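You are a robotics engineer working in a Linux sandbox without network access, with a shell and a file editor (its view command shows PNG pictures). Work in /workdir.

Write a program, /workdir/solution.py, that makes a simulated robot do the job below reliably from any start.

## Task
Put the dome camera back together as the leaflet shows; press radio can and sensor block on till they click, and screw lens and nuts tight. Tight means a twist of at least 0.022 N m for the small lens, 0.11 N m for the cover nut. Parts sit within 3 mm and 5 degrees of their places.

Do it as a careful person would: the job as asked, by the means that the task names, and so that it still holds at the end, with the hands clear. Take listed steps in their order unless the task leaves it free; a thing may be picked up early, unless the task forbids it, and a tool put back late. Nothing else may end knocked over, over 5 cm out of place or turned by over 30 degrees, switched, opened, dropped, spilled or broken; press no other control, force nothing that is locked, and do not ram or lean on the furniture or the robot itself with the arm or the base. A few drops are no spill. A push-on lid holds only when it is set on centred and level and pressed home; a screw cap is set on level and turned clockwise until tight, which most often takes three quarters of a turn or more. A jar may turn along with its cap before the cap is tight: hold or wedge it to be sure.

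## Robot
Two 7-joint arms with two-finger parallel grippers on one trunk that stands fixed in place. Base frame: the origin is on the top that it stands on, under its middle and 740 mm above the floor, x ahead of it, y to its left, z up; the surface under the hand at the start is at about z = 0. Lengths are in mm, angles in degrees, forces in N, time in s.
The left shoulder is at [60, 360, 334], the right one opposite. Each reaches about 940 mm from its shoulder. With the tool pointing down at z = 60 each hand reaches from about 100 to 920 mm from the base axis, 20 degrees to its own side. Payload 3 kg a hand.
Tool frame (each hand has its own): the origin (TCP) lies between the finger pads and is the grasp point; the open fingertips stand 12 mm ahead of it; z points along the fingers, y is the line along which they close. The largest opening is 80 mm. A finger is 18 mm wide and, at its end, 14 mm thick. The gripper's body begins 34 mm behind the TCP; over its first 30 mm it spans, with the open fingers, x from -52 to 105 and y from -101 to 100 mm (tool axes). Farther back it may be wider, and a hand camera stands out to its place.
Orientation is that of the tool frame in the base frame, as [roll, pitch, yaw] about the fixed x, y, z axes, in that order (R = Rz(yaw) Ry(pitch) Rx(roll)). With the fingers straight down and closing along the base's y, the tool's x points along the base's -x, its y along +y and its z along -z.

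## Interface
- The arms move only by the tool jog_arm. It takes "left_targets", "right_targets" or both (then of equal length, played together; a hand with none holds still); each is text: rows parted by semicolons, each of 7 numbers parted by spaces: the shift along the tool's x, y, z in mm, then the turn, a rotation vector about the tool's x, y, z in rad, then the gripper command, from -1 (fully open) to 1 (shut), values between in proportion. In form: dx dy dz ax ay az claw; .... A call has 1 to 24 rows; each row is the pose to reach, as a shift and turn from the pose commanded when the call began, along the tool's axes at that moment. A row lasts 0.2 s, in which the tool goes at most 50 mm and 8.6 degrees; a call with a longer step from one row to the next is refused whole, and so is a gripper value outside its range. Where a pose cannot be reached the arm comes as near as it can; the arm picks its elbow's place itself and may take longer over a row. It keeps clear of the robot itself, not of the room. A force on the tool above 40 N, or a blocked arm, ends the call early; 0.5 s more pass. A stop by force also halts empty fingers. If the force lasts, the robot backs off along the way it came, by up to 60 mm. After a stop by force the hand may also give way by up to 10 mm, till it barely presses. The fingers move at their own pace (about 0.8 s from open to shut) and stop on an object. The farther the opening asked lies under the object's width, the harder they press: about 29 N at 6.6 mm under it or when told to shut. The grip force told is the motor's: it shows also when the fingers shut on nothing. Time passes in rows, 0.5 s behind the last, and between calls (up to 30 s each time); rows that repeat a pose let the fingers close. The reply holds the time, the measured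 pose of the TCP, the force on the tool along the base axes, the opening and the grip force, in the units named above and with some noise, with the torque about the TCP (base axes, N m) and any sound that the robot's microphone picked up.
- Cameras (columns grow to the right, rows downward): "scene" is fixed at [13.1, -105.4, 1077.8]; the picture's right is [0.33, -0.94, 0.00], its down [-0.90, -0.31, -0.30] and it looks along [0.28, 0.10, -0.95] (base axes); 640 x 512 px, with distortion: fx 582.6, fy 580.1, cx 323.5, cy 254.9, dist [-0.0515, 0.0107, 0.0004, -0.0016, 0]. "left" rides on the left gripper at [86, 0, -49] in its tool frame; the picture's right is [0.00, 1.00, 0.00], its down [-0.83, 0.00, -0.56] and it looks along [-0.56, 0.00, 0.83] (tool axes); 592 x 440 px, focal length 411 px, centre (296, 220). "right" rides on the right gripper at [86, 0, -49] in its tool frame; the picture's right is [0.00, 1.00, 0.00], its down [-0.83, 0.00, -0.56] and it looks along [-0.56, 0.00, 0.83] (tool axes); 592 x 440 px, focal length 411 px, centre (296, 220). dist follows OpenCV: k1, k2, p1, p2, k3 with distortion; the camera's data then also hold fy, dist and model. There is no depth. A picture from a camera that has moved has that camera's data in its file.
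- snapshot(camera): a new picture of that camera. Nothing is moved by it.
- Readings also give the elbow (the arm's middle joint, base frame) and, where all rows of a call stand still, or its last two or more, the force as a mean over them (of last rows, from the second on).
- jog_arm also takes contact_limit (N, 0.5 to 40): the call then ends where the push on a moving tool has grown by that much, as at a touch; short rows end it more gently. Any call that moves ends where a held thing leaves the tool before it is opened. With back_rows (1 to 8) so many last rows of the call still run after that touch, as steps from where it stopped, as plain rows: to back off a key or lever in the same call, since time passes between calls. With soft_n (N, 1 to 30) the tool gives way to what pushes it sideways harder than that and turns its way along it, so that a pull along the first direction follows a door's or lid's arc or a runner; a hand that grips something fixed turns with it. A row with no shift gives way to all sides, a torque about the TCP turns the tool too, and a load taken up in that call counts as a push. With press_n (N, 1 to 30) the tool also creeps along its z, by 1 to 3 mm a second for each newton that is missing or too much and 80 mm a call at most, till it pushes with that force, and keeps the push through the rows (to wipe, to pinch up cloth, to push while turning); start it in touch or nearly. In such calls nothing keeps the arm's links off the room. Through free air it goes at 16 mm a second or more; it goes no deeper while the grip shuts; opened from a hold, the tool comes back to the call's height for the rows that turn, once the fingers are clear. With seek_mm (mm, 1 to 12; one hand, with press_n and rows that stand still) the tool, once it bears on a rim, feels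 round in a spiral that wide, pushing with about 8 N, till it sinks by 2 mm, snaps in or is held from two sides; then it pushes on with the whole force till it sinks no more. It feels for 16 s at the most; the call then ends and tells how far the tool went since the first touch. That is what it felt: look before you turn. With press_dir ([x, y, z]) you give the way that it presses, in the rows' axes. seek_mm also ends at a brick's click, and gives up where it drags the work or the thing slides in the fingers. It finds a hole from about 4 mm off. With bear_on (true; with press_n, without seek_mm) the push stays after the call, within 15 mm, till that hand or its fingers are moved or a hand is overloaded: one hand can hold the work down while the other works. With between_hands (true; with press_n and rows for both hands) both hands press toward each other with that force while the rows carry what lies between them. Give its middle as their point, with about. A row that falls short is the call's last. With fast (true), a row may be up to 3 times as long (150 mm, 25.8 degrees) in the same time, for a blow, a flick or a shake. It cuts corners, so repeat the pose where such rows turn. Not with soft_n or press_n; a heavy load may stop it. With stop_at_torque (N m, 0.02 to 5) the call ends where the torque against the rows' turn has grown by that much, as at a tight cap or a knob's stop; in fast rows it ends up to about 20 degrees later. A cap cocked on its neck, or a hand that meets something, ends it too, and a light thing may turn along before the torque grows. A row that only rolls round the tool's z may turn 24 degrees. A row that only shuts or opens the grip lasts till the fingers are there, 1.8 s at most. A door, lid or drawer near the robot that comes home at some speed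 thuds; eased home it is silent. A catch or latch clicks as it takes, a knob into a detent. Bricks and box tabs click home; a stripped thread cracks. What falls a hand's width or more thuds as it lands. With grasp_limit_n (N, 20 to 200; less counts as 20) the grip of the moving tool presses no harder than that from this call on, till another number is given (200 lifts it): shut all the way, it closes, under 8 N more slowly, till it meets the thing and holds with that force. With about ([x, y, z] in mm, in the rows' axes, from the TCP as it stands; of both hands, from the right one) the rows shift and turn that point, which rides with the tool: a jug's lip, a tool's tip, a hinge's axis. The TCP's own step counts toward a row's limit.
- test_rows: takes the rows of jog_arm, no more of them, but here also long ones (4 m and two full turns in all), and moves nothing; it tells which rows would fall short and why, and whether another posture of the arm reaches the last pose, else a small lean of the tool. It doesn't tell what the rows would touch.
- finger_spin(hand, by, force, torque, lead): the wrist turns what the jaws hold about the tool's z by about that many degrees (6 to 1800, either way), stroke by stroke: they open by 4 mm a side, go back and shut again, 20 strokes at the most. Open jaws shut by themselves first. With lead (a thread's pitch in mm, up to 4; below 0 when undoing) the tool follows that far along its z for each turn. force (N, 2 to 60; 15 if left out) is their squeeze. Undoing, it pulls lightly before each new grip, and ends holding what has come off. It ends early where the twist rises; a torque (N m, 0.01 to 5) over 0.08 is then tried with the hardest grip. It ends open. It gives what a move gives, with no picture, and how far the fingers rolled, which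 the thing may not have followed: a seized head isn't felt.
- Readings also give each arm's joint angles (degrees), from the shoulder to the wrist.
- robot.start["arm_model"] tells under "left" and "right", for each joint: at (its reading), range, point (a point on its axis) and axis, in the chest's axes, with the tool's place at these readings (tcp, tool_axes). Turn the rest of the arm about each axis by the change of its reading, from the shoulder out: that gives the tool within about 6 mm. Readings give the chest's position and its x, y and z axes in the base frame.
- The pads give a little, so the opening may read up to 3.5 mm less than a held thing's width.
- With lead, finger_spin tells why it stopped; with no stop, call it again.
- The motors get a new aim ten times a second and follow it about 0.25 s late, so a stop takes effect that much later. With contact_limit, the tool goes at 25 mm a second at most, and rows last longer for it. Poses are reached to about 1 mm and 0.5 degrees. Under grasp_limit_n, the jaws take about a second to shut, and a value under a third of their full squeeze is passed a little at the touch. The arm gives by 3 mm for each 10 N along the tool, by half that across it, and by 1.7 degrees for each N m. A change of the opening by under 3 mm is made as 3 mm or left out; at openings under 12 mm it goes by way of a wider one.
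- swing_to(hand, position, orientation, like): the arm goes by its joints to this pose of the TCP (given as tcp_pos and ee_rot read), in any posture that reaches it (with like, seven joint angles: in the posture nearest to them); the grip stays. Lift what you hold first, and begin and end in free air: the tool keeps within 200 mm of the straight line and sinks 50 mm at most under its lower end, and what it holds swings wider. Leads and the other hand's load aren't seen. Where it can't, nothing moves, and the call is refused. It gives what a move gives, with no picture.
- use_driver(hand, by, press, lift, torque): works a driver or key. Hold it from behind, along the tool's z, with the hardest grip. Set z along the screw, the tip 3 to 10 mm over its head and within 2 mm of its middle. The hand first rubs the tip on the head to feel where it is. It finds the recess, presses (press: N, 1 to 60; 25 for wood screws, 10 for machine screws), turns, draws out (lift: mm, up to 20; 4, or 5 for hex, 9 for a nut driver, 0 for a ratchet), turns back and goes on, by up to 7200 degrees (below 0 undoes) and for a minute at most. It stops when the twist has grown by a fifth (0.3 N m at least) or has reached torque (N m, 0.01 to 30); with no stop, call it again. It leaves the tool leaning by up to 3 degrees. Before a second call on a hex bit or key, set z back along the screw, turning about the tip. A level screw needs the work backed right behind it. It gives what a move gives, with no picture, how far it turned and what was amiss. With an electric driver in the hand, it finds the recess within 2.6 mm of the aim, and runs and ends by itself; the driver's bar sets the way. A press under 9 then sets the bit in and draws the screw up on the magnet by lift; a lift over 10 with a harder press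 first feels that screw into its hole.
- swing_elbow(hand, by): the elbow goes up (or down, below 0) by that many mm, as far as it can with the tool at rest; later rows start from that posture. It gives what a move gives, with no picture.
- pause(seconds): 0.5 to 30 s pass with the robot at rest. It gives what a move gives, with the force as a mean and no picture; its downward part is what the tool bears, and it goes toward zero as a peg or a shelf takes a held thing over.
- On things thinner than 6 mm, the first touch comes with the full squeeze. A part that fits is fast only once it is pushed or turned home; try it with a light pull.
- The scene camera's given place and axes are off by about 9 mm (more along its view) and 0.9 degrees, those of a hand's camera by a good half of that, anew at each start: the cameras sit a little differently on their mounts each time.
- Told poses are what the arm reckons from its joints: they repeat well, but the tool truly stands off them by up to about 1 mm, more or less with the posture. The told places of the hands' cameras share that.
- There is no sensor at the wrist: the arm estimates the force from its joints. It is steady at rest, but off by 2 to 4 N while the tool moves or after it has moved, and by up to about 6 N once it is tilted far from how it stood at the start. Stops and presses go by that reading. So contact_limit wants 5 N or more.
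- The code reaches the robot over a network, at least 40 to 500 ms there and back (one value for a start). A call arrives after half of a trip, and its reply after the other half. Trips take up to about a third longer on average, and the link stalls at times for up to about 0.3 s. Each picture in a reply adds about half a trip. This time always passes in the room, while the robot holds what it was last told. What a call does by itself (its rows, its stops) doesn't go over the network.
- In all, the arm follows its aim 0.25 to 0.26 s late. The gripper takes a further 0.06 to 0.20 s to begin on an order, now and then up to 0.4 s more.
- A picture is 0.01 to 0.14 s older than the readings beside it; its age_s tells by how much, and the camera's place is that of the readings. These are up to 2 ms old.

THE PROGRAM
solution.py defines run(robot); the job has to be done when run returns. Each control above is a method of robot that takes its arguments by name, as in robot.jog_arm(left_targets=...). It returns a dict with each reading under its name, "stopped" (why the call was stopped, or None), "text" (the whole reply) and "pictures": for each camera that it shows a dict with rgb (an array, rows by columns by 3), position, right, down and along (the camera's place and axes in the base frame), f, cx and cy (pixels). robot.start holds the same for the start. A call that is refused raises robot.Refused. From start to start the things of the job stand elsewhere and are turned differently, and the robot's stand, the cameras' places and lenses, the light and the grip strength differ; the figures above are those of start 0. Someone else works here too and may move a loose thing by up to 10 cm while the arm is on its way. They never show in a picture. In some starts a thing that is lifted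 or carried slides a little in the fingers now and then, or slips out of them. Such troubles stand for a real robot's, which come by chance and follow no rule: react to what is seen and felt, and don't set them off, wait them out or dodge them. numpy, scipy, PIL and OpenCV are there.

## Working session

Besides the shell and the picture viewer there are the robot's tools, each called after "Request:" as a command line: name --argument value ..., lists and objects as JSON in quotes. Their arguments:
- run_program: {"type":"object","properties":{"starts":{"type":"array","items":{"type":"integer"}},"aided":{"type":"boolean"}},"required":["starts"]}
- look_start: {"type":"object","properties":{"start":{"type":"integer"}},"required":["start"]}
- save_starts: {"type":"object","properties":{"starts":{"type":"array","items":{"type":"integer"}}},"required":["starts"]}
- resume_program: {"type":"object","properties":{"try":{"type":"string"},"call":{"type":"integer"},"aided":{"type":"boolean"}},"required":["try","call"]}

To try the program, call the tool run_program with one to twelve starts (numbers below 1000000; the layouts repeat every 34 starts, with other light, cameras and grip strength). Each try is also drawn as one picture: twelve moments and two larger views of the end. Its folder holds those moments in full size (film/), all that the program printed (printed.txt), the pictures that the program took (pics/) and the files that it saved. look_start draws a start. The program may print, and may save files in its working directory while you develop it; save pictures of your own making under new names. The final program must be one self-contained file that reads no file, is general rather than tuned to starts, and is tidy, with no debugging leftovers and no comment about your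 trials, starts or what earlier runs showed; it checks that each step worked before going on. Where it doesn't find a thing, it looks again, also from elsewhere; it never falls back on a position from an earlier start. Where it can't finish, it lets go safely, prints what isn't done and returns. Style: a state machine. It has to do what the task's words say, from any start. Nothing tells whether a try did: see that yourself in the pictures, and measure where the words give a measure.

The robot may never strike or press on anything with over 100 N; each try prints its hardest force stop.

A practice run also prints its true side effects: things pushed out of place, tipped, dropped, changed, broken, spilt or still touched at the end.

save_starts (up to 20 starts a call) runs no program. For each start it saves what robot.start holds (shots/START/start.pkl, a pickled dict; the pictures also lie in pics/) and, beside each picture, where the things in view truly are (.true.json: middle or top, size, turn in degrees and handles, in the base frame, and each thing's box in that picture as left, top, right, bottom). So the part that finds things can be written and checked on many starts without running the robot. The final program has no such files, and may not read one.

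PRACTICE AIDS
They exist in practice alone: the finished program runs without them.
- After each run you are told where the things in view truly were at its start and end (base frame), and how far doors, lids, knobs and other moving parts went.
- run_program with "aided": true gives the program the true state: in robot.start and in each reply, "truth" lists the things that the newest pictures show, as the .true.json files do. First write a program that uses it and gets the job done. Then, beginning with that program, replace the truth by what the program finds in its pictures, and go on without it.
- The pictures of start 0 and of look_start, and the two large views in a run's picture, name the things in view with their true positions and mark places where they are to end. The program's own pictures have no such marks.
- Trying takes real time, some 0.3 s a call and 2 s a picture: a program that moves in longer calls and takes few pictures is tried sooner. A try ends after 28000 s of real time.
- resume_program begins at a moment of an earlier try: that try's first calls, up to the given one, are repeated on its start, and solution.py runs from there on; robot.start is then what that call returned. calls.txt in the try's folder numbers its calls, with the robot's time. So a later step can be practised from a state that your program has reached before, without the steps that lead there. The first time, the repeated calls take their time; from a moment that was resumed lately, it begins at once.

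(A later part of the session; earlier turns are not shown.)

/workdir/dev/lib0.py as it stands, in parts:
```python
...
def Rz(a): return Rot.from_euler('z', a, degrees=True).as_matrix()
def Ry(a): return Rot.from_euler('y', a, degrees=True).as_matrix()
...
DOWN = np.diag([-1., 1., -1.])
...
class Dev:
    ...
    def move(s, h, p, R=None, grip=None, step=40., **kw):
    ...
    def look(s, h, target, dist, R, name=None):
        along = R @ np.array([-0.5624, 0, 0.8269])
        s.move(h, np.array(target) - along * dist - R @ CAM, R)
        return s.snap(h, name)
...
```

View /workdir/pics/a.png

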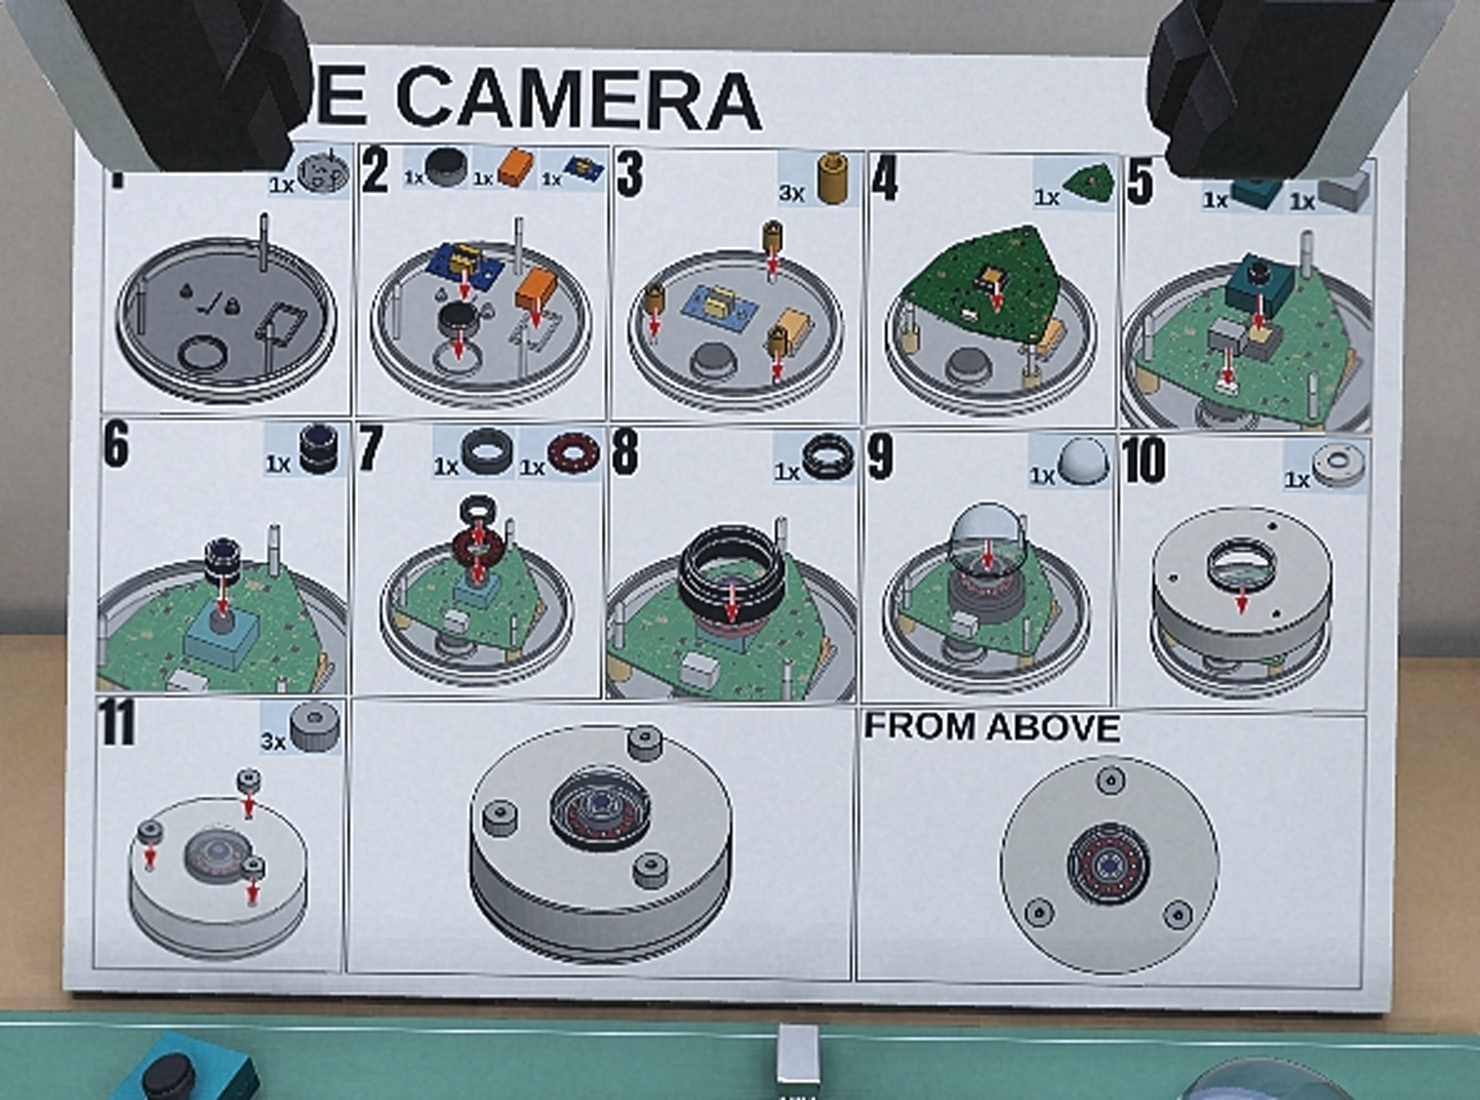

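View /workdir/pics/r0a.png

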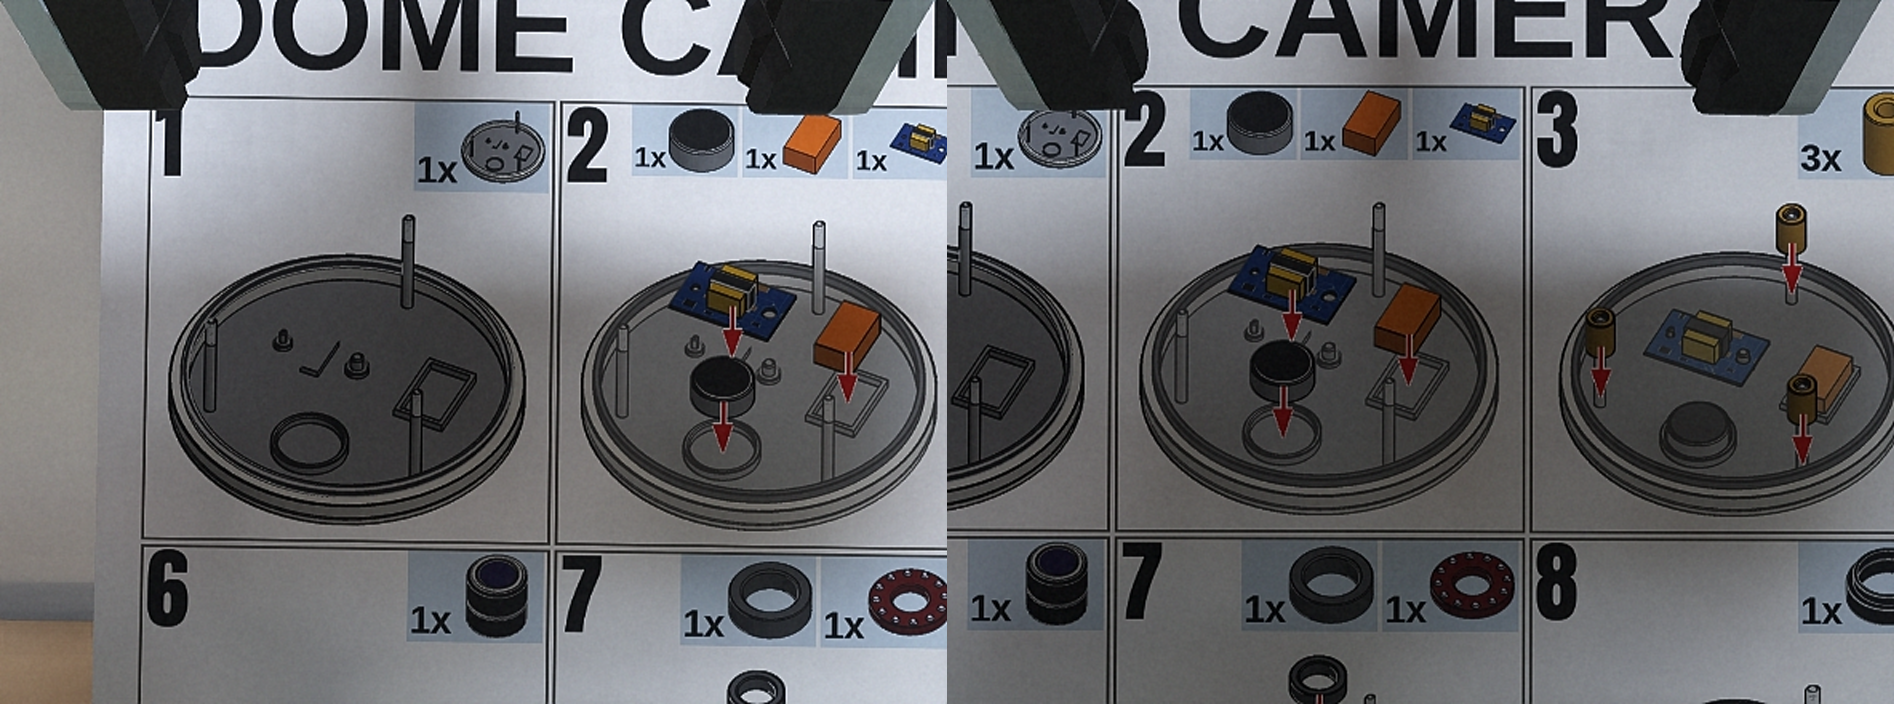

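View /workdir/pics/r0b.png

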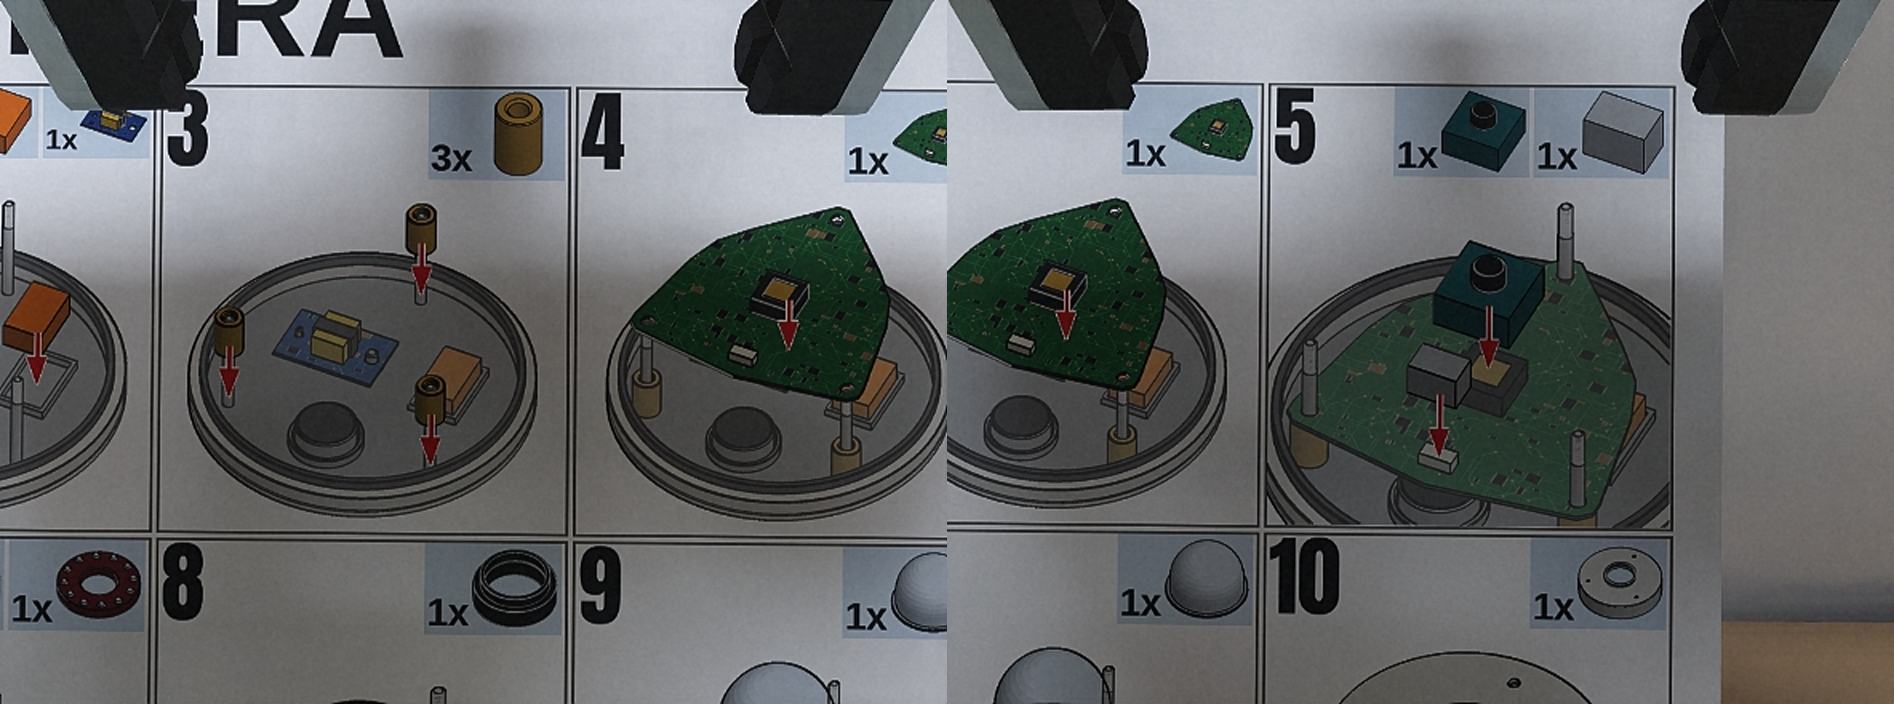

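View /workdir/pics/r1a.png

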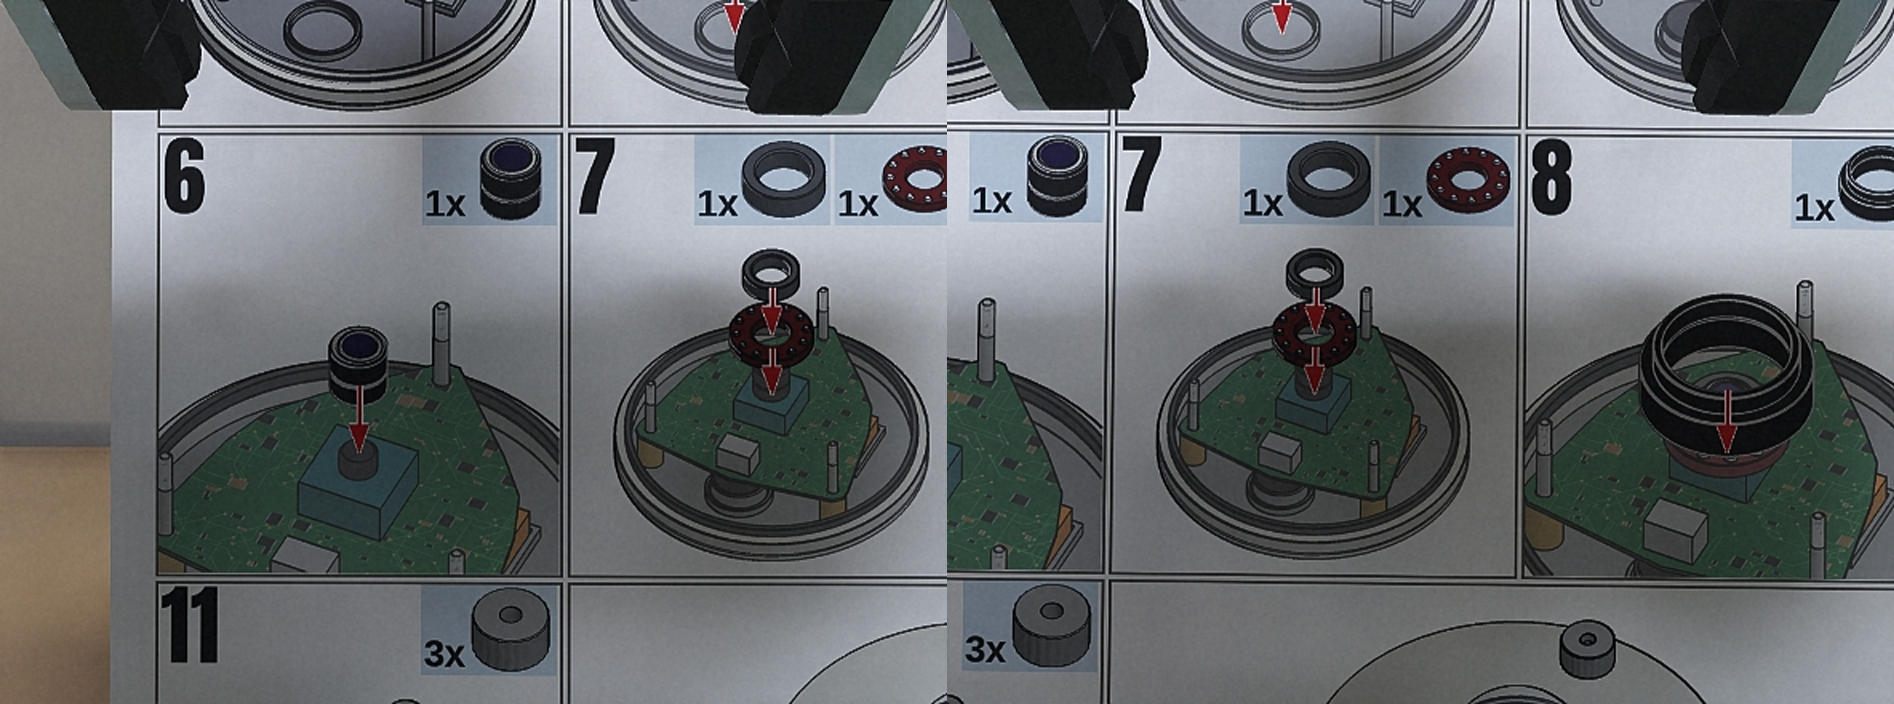

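View /workdir/pics/r1b.png

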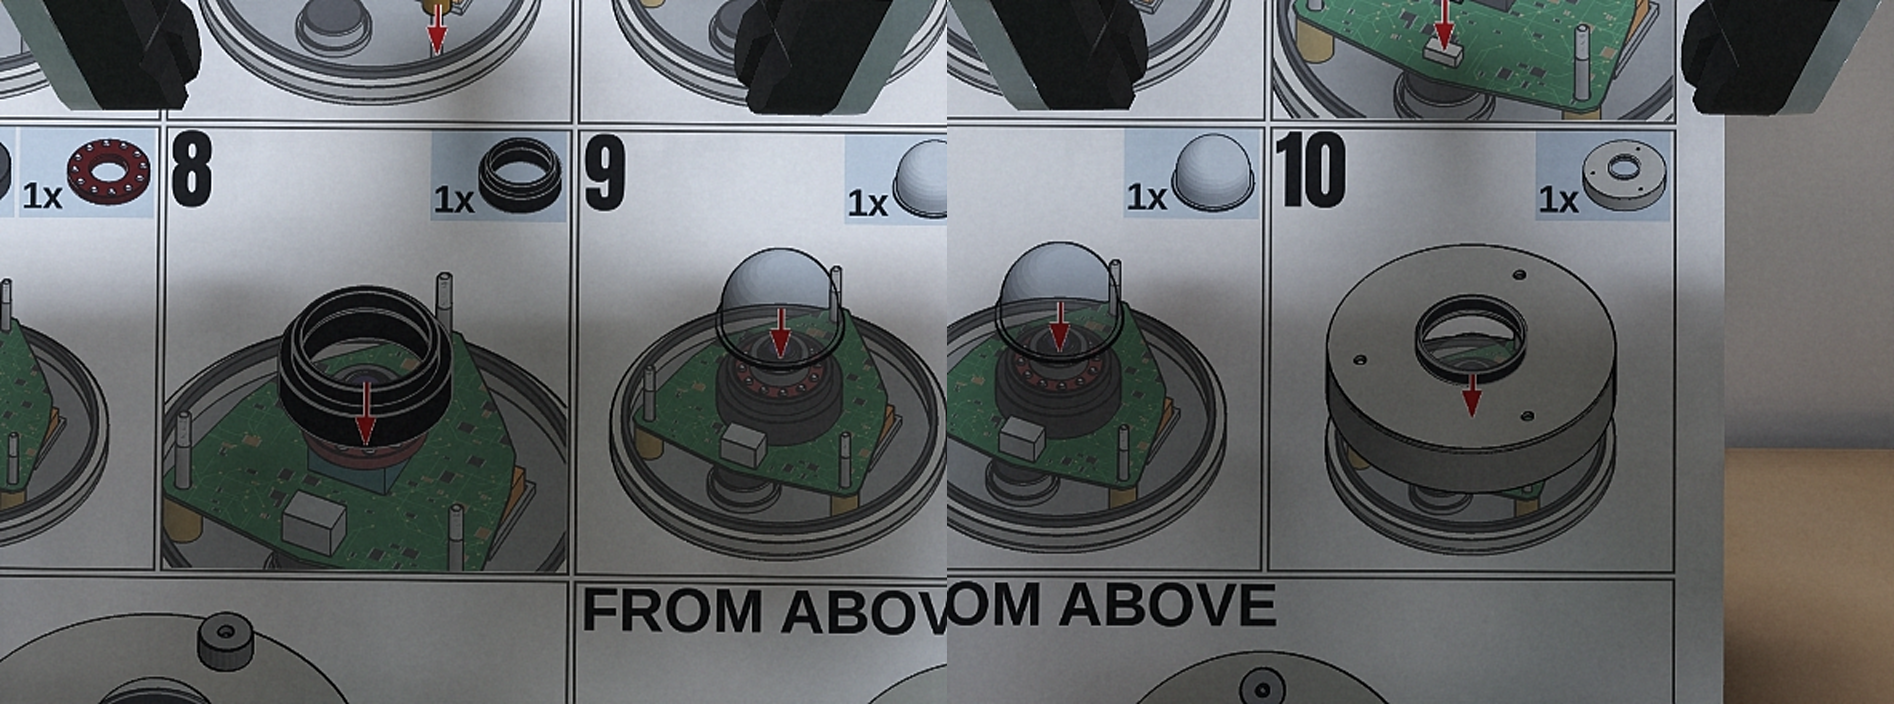

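View /workdir/runs/004_start0/film.png

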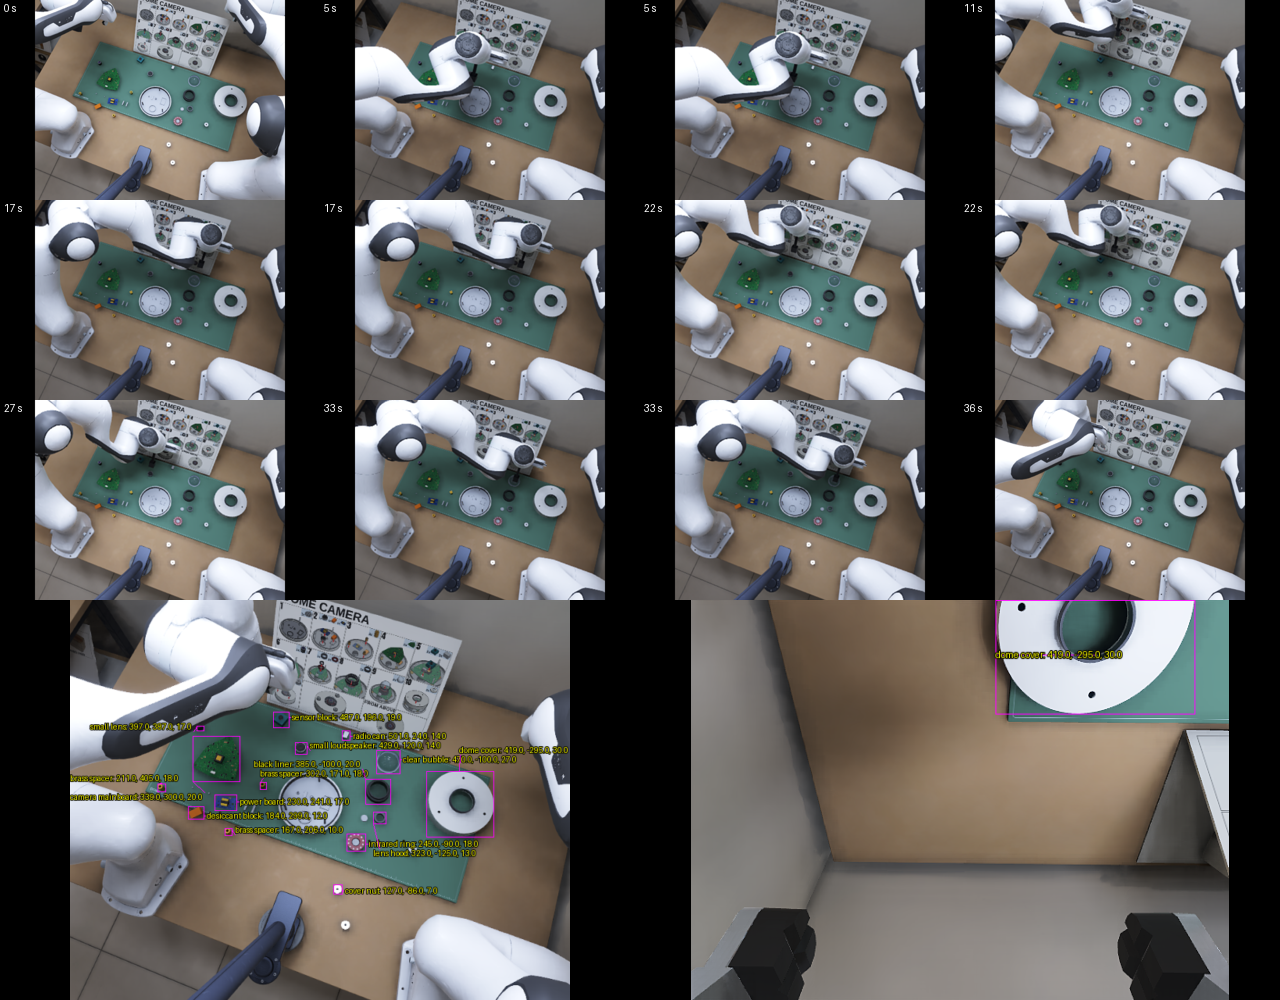

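```bash
cd /workdir/dev; cat > e2.py <<'E'
def run(robot):
    d = Dev(robot)
    TOP = Ry(34.2) @ DOWN
    d.move('right', [400, -450, 330], DOWN)
    d.move('left', [400, 200, 330], DOWN)
    def st(): print(d.last['left_tcp_pos'], d.last['left_ee_rot'], d.last['left_joint angles'], d.last['clock'])
    d.look('left', [320, 50, 10], 330, TOP, 'base_top_far'); st()
    d.look('left', [320, 50, 10], 190, TOP, 'base_top'); st()
    for yaw in [0, -60, -120, 60]:
        d.move('left', np.array(d.last['left_tcp_pos']) * [1, 1, 0] + [0, 0, 160])
        d.look('left', [310, 50, 20], 200, Rz(yaw) @ DOWN, f'base_{yaw}'); st()
    d.move('left', [350, 150, 200], DOWN)
    T = robot.start['truth']
    for i, t in enumerate(T):
        if t['centre'][1] < -50: continue
        dist = 190 if 'main' in t['name'] else 115
        Y = Rz(-90) if t['centre'][0] < 260 else np.eye(3)
        d.move('left', np.array(d.last['left_tcp_pos']) * [1, 1, 0] + [0, 0, 120])
        d.move('left', [t['centre'][0], t['centre'][1], 120], Y @ DOWN)
        d.look('left', t['centre'], dist, Y @ DOWN, f'p{i}'); st()
    d.move('left', [350, 150, 200], DOWN)
    d.look('left', [339, 300, 15], 170, TOP, 'main_top'); st()
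    d.move('left', [400, 350, 330], DOWN)
    for i, t in enumerate(T):
        if t['centre'][1] >= -50: continue
        dist = 200 if 'dome' in t['name'] else 130
        Y = Rz(90) if t['centre'][0] < 260 else np.eye(3)
        d.move('right', np.array(d.last['right_tcp_pos']) * [1, 1, 0] + [0, 0, 140])
        d.move('right', [t['centre'][0], t['centre'][1], 140], Y @ DOWN)
        d.look('right', t['centre'], dist, Y @ DOWN, f'p{i}')
        print(d.last['right_tcp_pos'], d.last['right_ee_rot'], d.last['right_joint angles'], d.last['clock'])
    d.move('right', [400, -300, 330], DOWN)
E
cat lib0.py e2.py > ../solution.py; python3 -c "
import pickle
for n in ['all','l2_25']:
    print(pickle.load(open(f'/workdir/runs/004_start0/{n}.pkl','rb'))['truth'])"
```

```text
[{'name': 'power board', 'centre': [230.0, 241.0, 17.0], 'size': [48.0, 30.0, 13.0], 'yaw': -82.0, 'tilt': 10, 'foot_top_z': [8.0, 27.0]}, {'name': 'desiccant block', 'centre': [184.0, 299.0, 12.0], 'size': [18.0, 30.0, 12.0], 'yaw': -134.0, 'tilt': 23, 'foot_top_z': [0.0, 24.0]}, {'name': 'small loudspeaker', 'centre': [429.0, 120.0, 14.0], 'size': [27.0, 27.0, 12.0], 'yaw': -167.0, 'tilt': 0, 'foot_top_z': [8.0, 20.0]}, {'name': 'brass spacer', 'centre': [302.0, 171.0, 18.0], 'size': [13.0, 13.0, 20.0], 'yaw': 96.0, 'tilt': 0, 'foot_top_z': [8.0, 28.0]}, {'name': 'brass spacer', 'centre': [167.0, 206.0, 10.0], 'size': [13.0, 13.0, 20.0], 'yaw': -107.0, 'tilt': 0, 'foot_top_z': [0.0, 20.0]}, {'name': 'brass spacer', 'centre': [211.0, 405.0, 18.0], 'size': [13.0, 13.0, 20.0], 'yaw': -118.0, 'tilt': 0, 'foot_top_z': [8.0, 28.0]}, {'name': 'camera mainboard', 'centre': [339.0, 300.0, 20.0], 'size': [114.0, 118.0, 11.0], 'yaw': -90.0, 'tilt': 0, 'foot_top_z': [15.0, 26.0]}, {'name': 'infrared ring', 'centre':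 [245.0, -90.0, 18.0], 'size': [42.0, 42.0, 6.0], 'yaw': -90.0, 'tilt': 0, 'foot_top_z': [15.0, 21.0]}, {'name': 'lens hood', 'centre': [323.0, -125.0, 13.0], 'size': [28.0, 28.0, 9.0], 'yaw': -152.0, 'tilt': 0, 'foot_top_z': [8.0, 17.0]}, {'name': 'black liner', 'centre': [385.0, -100.0, 20.0], 'size': [58.0, 58.0, 23.0], 'yaw': -90.0, 'tilt': 0, 'foot_top_z': [8.0, 31.0]}, {'name': 'clear bubble', 'centre': [470.0, -100.0, 27.0], 'size': [60.0, 60.0, 39.0], 'yaw': -90.0, 'tilt': 0, 'foot_top_z': [8.0, 47.0]}, {'name': 'dome cover', 'centre': [419.0, -295.0, 30.0], 'size': [156.0, 156.0, 44.0], 'yaw': 45.0, 'tilt': 0, 'foot_top_z': [8.0, 52.0]}, {'name': 'radio can', 'centre': [501.0, 24.0, 14.0], 'size': [18.0, 12.0, 13.0], 'yaw': -3.0, 'tilt': 0, 'foot_top_z': [8.0, 21.0]}, {'name': 'sensor block', 'centre': [487.0, 196.0, 19.0], 'size': [28.0, 28.0, 21.0], 'yaw': -16.0, 'tilt': 0, 'foot_top_z': [8.0, 29.0]}, {'name': 'small lens', 'centre': [397.0, 387.0, 17.0], 'size': [18.0, 18.0, 18.0], 'yaw': 159.0, 'tilt': 0, 'foot_top_z': [8.0, 26.0]}, {'name': 'cover nut', 'centre': [127.0, -86.0, 7.0], 'size': [20.0, 19.0, 14.0], 'yaw': -65.0, 'tilt': 0, 'foot_top_z': [0.0, 14.0]}]
[{'name': 'power board', 'centre': [230.0, 241.0, 17.0], 'size': [48.0, 30.0, 13.0], 'yaw': -82.0, 'tilt': 10, 'foot_top_z': [8.0, 27.0]}, {'name': 'desiccant block', 'centre': [184.0, 299.0, 12.0], 'size': [18.0, 30.0, 12.0], 'yaw': -134.0, 'tilt': 23, 'foot_top_z': [0.0, 24.0]}, {'name': 'small loudspeaker', 'centre': [429.0, 120.0, 14.0], 'size': [27.0, 27.0, 12.0], 'yaw': -167.0, 'tilt': 0, 'foot_top_z': [8.0, 20.0]}, {'name': 'brass spacer', 'centre': [302.0, 171.0, 18.0], 'size': [13.0, 13.0, 20.0], 'yaw': 96.0, 'tilt': 0, 'foot_top_z': [8.0, 28.0]}, {'name': 'brass spacer', 'centre': [167.0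, 206.0, 10.0], 'size': [13.0, 13.0, 20.0], 'yaw': -107.0, 'tilt': 0, 'foot_top_z': [0.0, 20.0]}, {'name': 'brass spacer', 'centre': [211.0, 405.0, 18.0], 'size': [13.0, 13.0, 20.0], 'yaw': -118.0, 'tilt': 0, 'foot_top_z': [8.0, 28.0]}, {'name': 'camera mainboard', 'centre': [339.0, 300.0, 20.0], 'size': [114.0, 118.0, 11.0], 'yaw': -90.0, 'tilt': 0, 'foot_top_z': [15.0, 26.0]}, {'name': 'infrared ring', 'centre': [245.0, -90.0, 18.0], 'size': [42.0, 42.0, 6.0], 'yaw': -90.0, 'tilt': 0, 'foot_top_z': [15.0, 21.0]}, {'name': 'lens hood', 'centre': [323.0, -125.0, 13.0], 'size': [28.0, 28.0, 9.0], 'yaw': -152.0, 'tilt': 0, 'foot_top_z': [8.0, 17.0]}, {'name': 'black liner', 'centre': [385.0, -100.0, 20.0], 'size': [58.0, 58.0, 23.0], 'yaw': -90.0, 'tilt': 0, 'foot_top_z': [8.0, 31.0]}, {'name': 'clear bubble', 'centre': [470.0, -100.0, 27.0], 'size': [60.0, 60.0, 39.0], 'yaw': -90.0, 'tilt': 0, 'foot_top_z': [8.0, 47.0]}, {'name': 'dome cover', 'centre': [419.0, -295.0, 30.0], 'size': [156.0, 156.0, 44.0], 'yaw': 45.0, 'tilt': 0, 'foot_top_z': [8.0, 52.0]}, {'name': 'radio can', 'centre': [501.0, 24.0, 14.0], 'size': [18.0, 12.0, 13.0], 'yaw': -3.0, 'tilt': 0, 'foot_top_z': [8.0, 21.0]}, {'name': 'sensor block', 'centre': [487.0, 196.0, 19.0], 'size': [28.0, 28.0, 21.0], 'yaw': -16.0, 'tilt': 0, 'foot_top_z': [8.0, 29.0]}, {'name': 'small lens', 'centre': [397.0, 387.0, 17.0], 'size': [18.0, 18.0, 18.0], 'yaw': 159.0, 'tilt': 0, 'foot_top_z': [8.0, 26.0]}, {'name': 'cover nut', 'centre': [127.0, -86.0, 7.0], 'size': [20.0, 19.0, 14.0], 'yaw': -65.0, 'tilt': 0, 'foot_top_z': [0.0, 14.0]}]
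```

Request:
run_program --starts '[0]' --aided true

```text
start 0: the program ran to its end; ended at 101 s after 88 calls; force stops 1, the hardest at 40 N; side effects: none; picture: runs/005_start0/film.png
truly, at the start (base frame, mm): power board middle [230.0, 241.0, 17.0], turned -82.0 degrees; desiccant block middle [184.0, 299.0, 12.0], turned -134.0 degrees; small loudspeaker middle [429.0, 120.0, 14.0], turned -167.0 degrees; brass spacer middle [302.0, 171.0, 18.0], turned 96.0 degrees; brass spacer middle [167.0, 206.0, 10.0], turned -107.0 degrees; brass spacer middle [211.0, 405.0, 18.0], turned -118.0 degrees; camera mainboard middle [339.0, 300.0, 20.0], turned -90.0 degrees; infrared ring middle [245.0, -90.0, 18.0], turned -90.0 degrees; lens hood middle [323.0, -125.0, 13.0], turned -152.0 degrees; black liner middle [385.0, -100.0, 20.0], turned -90.0 degrees; clear bubble middle [470.0, -100.0, 27.0], turned -90.0 degrees; dome cover middle [419.0, -295.0, 30.0], turned 45.0 degrees; radio can middle [501.0, 24.0, 14.0], turned -3.0 degrees; sensor block middle [487.0, 196.0, 19.0], turned -16.0 degrees; small lens middle [397.0, 387.0, 17.0], turned 159.0 degrees; cover nut middle [127.0, -86.0, 7.0], turned -65.0 degrees
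truly, at the end (base frame, mm): power board middle [230.0, 241.0, 17.0], turned -82.0 degrees; desiccant block middle [184.0, 299.0, 12.0], turned -134.0 degrees; small loudspeaker middle [429.0, 120.0, 14.0], turned -167.0 degrees; brass spacer middle [302.0, 171.0, 18.0], turned 96.0 degrees; brass spacer middle [167.0, 206.0, 10.0], turned -107.0 degrees; brass spacer middle [211.0, 405.0, 18.0], turned -118.0 degrees; camera mainboard middle [339.0, 300.0, 20.0], turned -90.0 degrees; infrared ring middle [245.0, -90.0, 18.0], turned -90.0 degrees; black liner middle [385.0, -100.0, 20.0], turned -90.0 degrees; clear bubble middle [470.0, -100.0, 27.0], turned -90.0 degrees; dome cover middle [419.0, -295.0, 30.0], turned 45.0 degrees; radio can middle [501.0, 24.0, 14.0], turned -3.0 degrees; sensor block middle [487.0, 196.0, 19.0], turned -16.0 degrees; dome base middle [300.0, 45.0, 38.0], turned -90.0 degrees; green kit board middle [355.0, 45.0, 10.0], turned -90.0 degrees; dome camera leaflet middle [625.0, 45.0, 133.0], turned -90.0 degrees
[363.1, 49.0, 252.9] [-179.9, -34.4, 179.8] [16.4, 2.7, 20.9, 126.7, 19.4, 79.8, 28.8] 5.7
[363.6, 50.4, 110.8] [-179.6, -34.5, 179.7] [17.9, 18.9, 20.1, 130.6, 16.7, 60.4, 26.4] 7.5
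[283.1, 50.2, 136.2] [179.9, 0.2, 179.9] [25.6, -5.4, 30.1, 159.6, 5.9, 25.2, 50.1] 10.7
[297.0, 73.3, 136.0] [-179.9, 0.1, 120.2] [31.1, -6.6, 20.6, 161.4, 5.8, 24.9, -13.5] 14.2
[324.0, 72.1, 135.9] [-180.0, 0.0, 59.5] [34.8, -3.6, 13.1, 158.0, 1.9, 25.5, -74.4] 17.8
[297.0, 27.0, 136.5] [-180.0, -0.1, -120.0] [139.3, -53.3, -91.9, 148.5, -70.1, 58.4, -198.5] 26.6
[308.6, 53.0, 120.5] [179.8, 0.0, -132.3] [133.9, -84.8, -91.4, 149.6, -88.4, 84.8, -208.9] 31.0
[310.0, 55.6, 119.3] [179.8, 0.0, -131.8] [133.4, -84.7, -91.6, 149.8, -88.6, 84.7, -208.7] 34.1
[309.9, 55.5, 120.3] [179.8, 0.0, -131.8] [133.4, -84.7, -91.5, 149.8, -88.4, 84.7, -208.8] 37.2
[311.5, 57.2, 120.2] [179.8, 0.0, -131.8] [133.0, -85.2, -91.4, 149.8, -88.6, 85.2, -209.1] 40.2
[311.9, 58.6, 120.3] [179.8, 0.0, -131.3] [132.7, -85.1, -91.4, 150.0, -88.6, 85.1, -208.7] 43.3
[313.4, 61.1, 119.3] [179.8, 0.0, -131.3] [132.2, -85.1, -91.6, 150.2, -88.8, 85.0, -209.1] 46.4
[314.8, 64.2, 121.0] [179.8, 0.0, -130.8] [131.5, -84.1, -91.4, 150.4, -88.1, 84.3, -209.1] 49.5
[318.7, 63.8, 119.7] [-179.9, 0.5, -130.3] [131.7, -82.8, -91.6, 150.0, -88.1, 83.4, -208.8] 52.5
[322.0, 65.5, 119.8] [-179.9, 0.4, -129.8] [131.2, -84.9, -91.5, 149.9, -89.0, 85.1, -208.8] 55.6
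[323.0, 68.1, 119.7] [179.7, 0.7, -129.3] [131.1, -83.7, -91.5, 149.8, -88.1, 84.6, -208.7] 58.7
[325.7, 70.2, 120.7] [179.7, 0.6, -128.8] [130.5, -85.4, -91.2, 149.8, -88.8, 86.1, -208.6] 60.8
[244.6, -77.4, 76.8] [179.6, 0.1, -90.4] [-25.0, -47.5, 100.8, 158.9, 81.3, 47.6, -86.1] 70.5
[336.3, -124.9, 71.2] [179.9, -0.1, -179.8] [-44.5, -57.4, 102.5, 154.2, 85.2, 55.8, -13.7] 76.1
[398.4, -101.4, 78.7] [178.4, 0.1, 179.5] [-12.9, 17.2, 43.4, 149.9, -33.1, 19.4, 61.1] 82.0
stopped stopped in row 2 (left hand): the force on the tool passed its limit at 40 N (the readings are from after the stop); the commanded pose is now the measured one
[483.6, -99.4, 85.5] [-179.9, 0.1, 179.8] [-11.8, 24.4, 39.7, 136.0, -33.4, 28.8, 55.4] 85.7
[393.0, -293.9, 147.1] [-180.0, 0.2, -179.9] [-27.1, -17.8, 44.9, 166.1, 26.3, 29.1, -7.0] 90.1
[128.4, -73.1, 65.4] [-179.6, -0.3, -90.1] [-18.8, -11.6, 111.8, 168.9, 55.9, 12.6, -51.8] 97.3
```

```bash
cd /workdir; cat > dev/mont.py <<'E'
import sys,pickle,numpy as np,cv2
def load(p):
    if p.endswith('.pkl'): return pickle.load(open(p,'rb'))['pic']['rgb'][:,:,::-1].copy()
    return cv2.imread(p)
def mont(ims,cols,scale=1.,out='/workdir/pics/m.png',labels=None):
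    ims=[cv2.resize(i,None,fx=scale,fy=scale,interpolation=cv2.INTER_CUBIC if scale>1 else cv2.INTER_AREA) for i in ims]
    h=max(i.shape[0] for i in ims); w=max(i.shape[1] for i in ims)
    rows=(len(ims)+cols-1)//cols
    W=np.zeros((rows*h,cols*w,3),np.uint8)
    for k,i in enumerate(ims):
        W[(k//cols)*h:(k//cols)*h+i.shape[0],(k%cols)*w:(k%cols)*w+i.shape[1]]=i
        if labels: cv2.putText(W,str(labels[k]),((k%cols)*w+3,(k//cols)*h+14),0,0.45,(0,255,255),1,cv2.LINE_AA)
    cv2.imwrite(out,W)
if __name__=='__main__':
    cols=int(sys.argv[1]); sc=float(sys.argv[2]); fs=sys.argv[3:]
    mont([load(f) for f in fs],cols,sc,labels=[f.split('/')[-1] for f in fs])
E
cd runs/005_start0; python3 ../../dev/mont.py 2 1.6 base_top.pkl base_0.pkl base_-60.pkl base_-120.pkl; python3 - <<'E'
import pickle,glob
seen={}
for f in glob.glob('*.pkl'):
    for t in pickle.load(open(f,'rb'))['truth']:
        if t['name'] in('dome base','green kit board') or t['name'] not in seen: 
            if t['name'] not in seen: print(f,t)
            seen[t['name']]=t
E
```

```text
p15.pkl {'name': 'power board', 'centre': [230.0, 241.0, 17.0], 'size': [48.0, 30.0, 13.0], 'yaw': -82.0, 'tilt': 10, 'foot_top_z': [8.0, 27.0]}
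p15.pkl {'name': 'desiccant block', 'centre': [184.0, 299.0, 12.0], 'size': [18.0, 30.0, 12.0], 'yaw': -134.0, 'tilt': 23, 'foot_top_z': [0.0, 24.0]}
p15.pkl {'name': 'small loudspeaker', 'centre': [429.0, 120.0, 14.0], 'size': [27.0, 27.0, 12.0], 'yaw': -167.0, 'tilt': 0, 'foot_top_z': [8.0, 20.0]}
p15.pkl {'name': 'brass spacer', 'centre': [302.0, 171.0, 18.0], 'size': [13.0, 13.0, 20.0], 'yaw': 96.0, 'tilt': 0, 'foot_top_z': [8.0, 28.0]}
p15.pkl {'name': 'camera mainboard', 'centre': [339.0, 300.0, 20.0], 'size': [114.0, 118.0, 11.0], 'yaw': -90.0, 'tilt': 0, 'foot_top_z': [15.0, 26.0]}
p15.pkl {'name': 'infrared ring', 'centre': [245.0, -90.0, 18.0], 'size': [42.0, 42.0, 6.0], 'yaw': -90.0, 'tilt': 0, 'foot_top_z': [15.0, 21.0]}
p15.pkl {'name': 'lens hood', 'centre': [323.0, -125.0, 13.0], 'size': [28.0, 28.0, 9.0], 'yaw': -152.0, 'tilt': 0, 'foot_top_z': [8.0, 17.0]}
p15.pkl {'name': 'black liner', 'centre': [385.0, -100.0, 20.0], 'size': [58.0, 58.0, 23.0], 'yaw': -90.0, 'tilt': 0, 'foot_top_z': [8.0, 31.0]}
p15.pkl {'name': 'clear bubble', 'centre': [470.0, -100.0, 27.0], 'size': [60.0, 60.0, 39.0], 'yaw': -90.0, 'tilt': 0, 'foot_top_z': [8.0, 47.0]}
p15.pkl {'name': 'dome cover', 'centre': [419.0, -295.0, 30.0], 'size': [156.0, 156.0, 44.0], 'yaw': 45.0, 'tilt': 0, 'foot_top_z': [8.0, 52.0]}
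p15.pkl {'name': 'radio can', 'centre': [501.0, 24.0, 14.0], 'size': [18.0, 12.0, 13.0], 'yaw': -3.0, 'tilt': 0, 'foot_top_z': [8.0, 21.0]}
p15.pkl {'name': 'sensor block', 'centre': [487.0, 196.0, 19.0], 'size': [28.0, 28.0, 21.0], 'yaw': -16.0, 'tilt': 0, 'foot_top_z': [8.0, 29.0]}
p15.pkl {'name': 'small lens', 'centre': [397.0, 387.0, 17.0], 'size': [18.0, 18.0, 18.0], 'yaw': 159.0, 'tilt': 0, 'foot_top_z': [8.0, 26.0]}
p15.pkl {'name': 'cover nut', 'centre': [127.0, -86.0, 7.0], 'size': [20.0, 19.0, 14.0], 'yaw': -65.0, 'tilt': 0, 'foot_top_z': [0.0, 14.0]}
```

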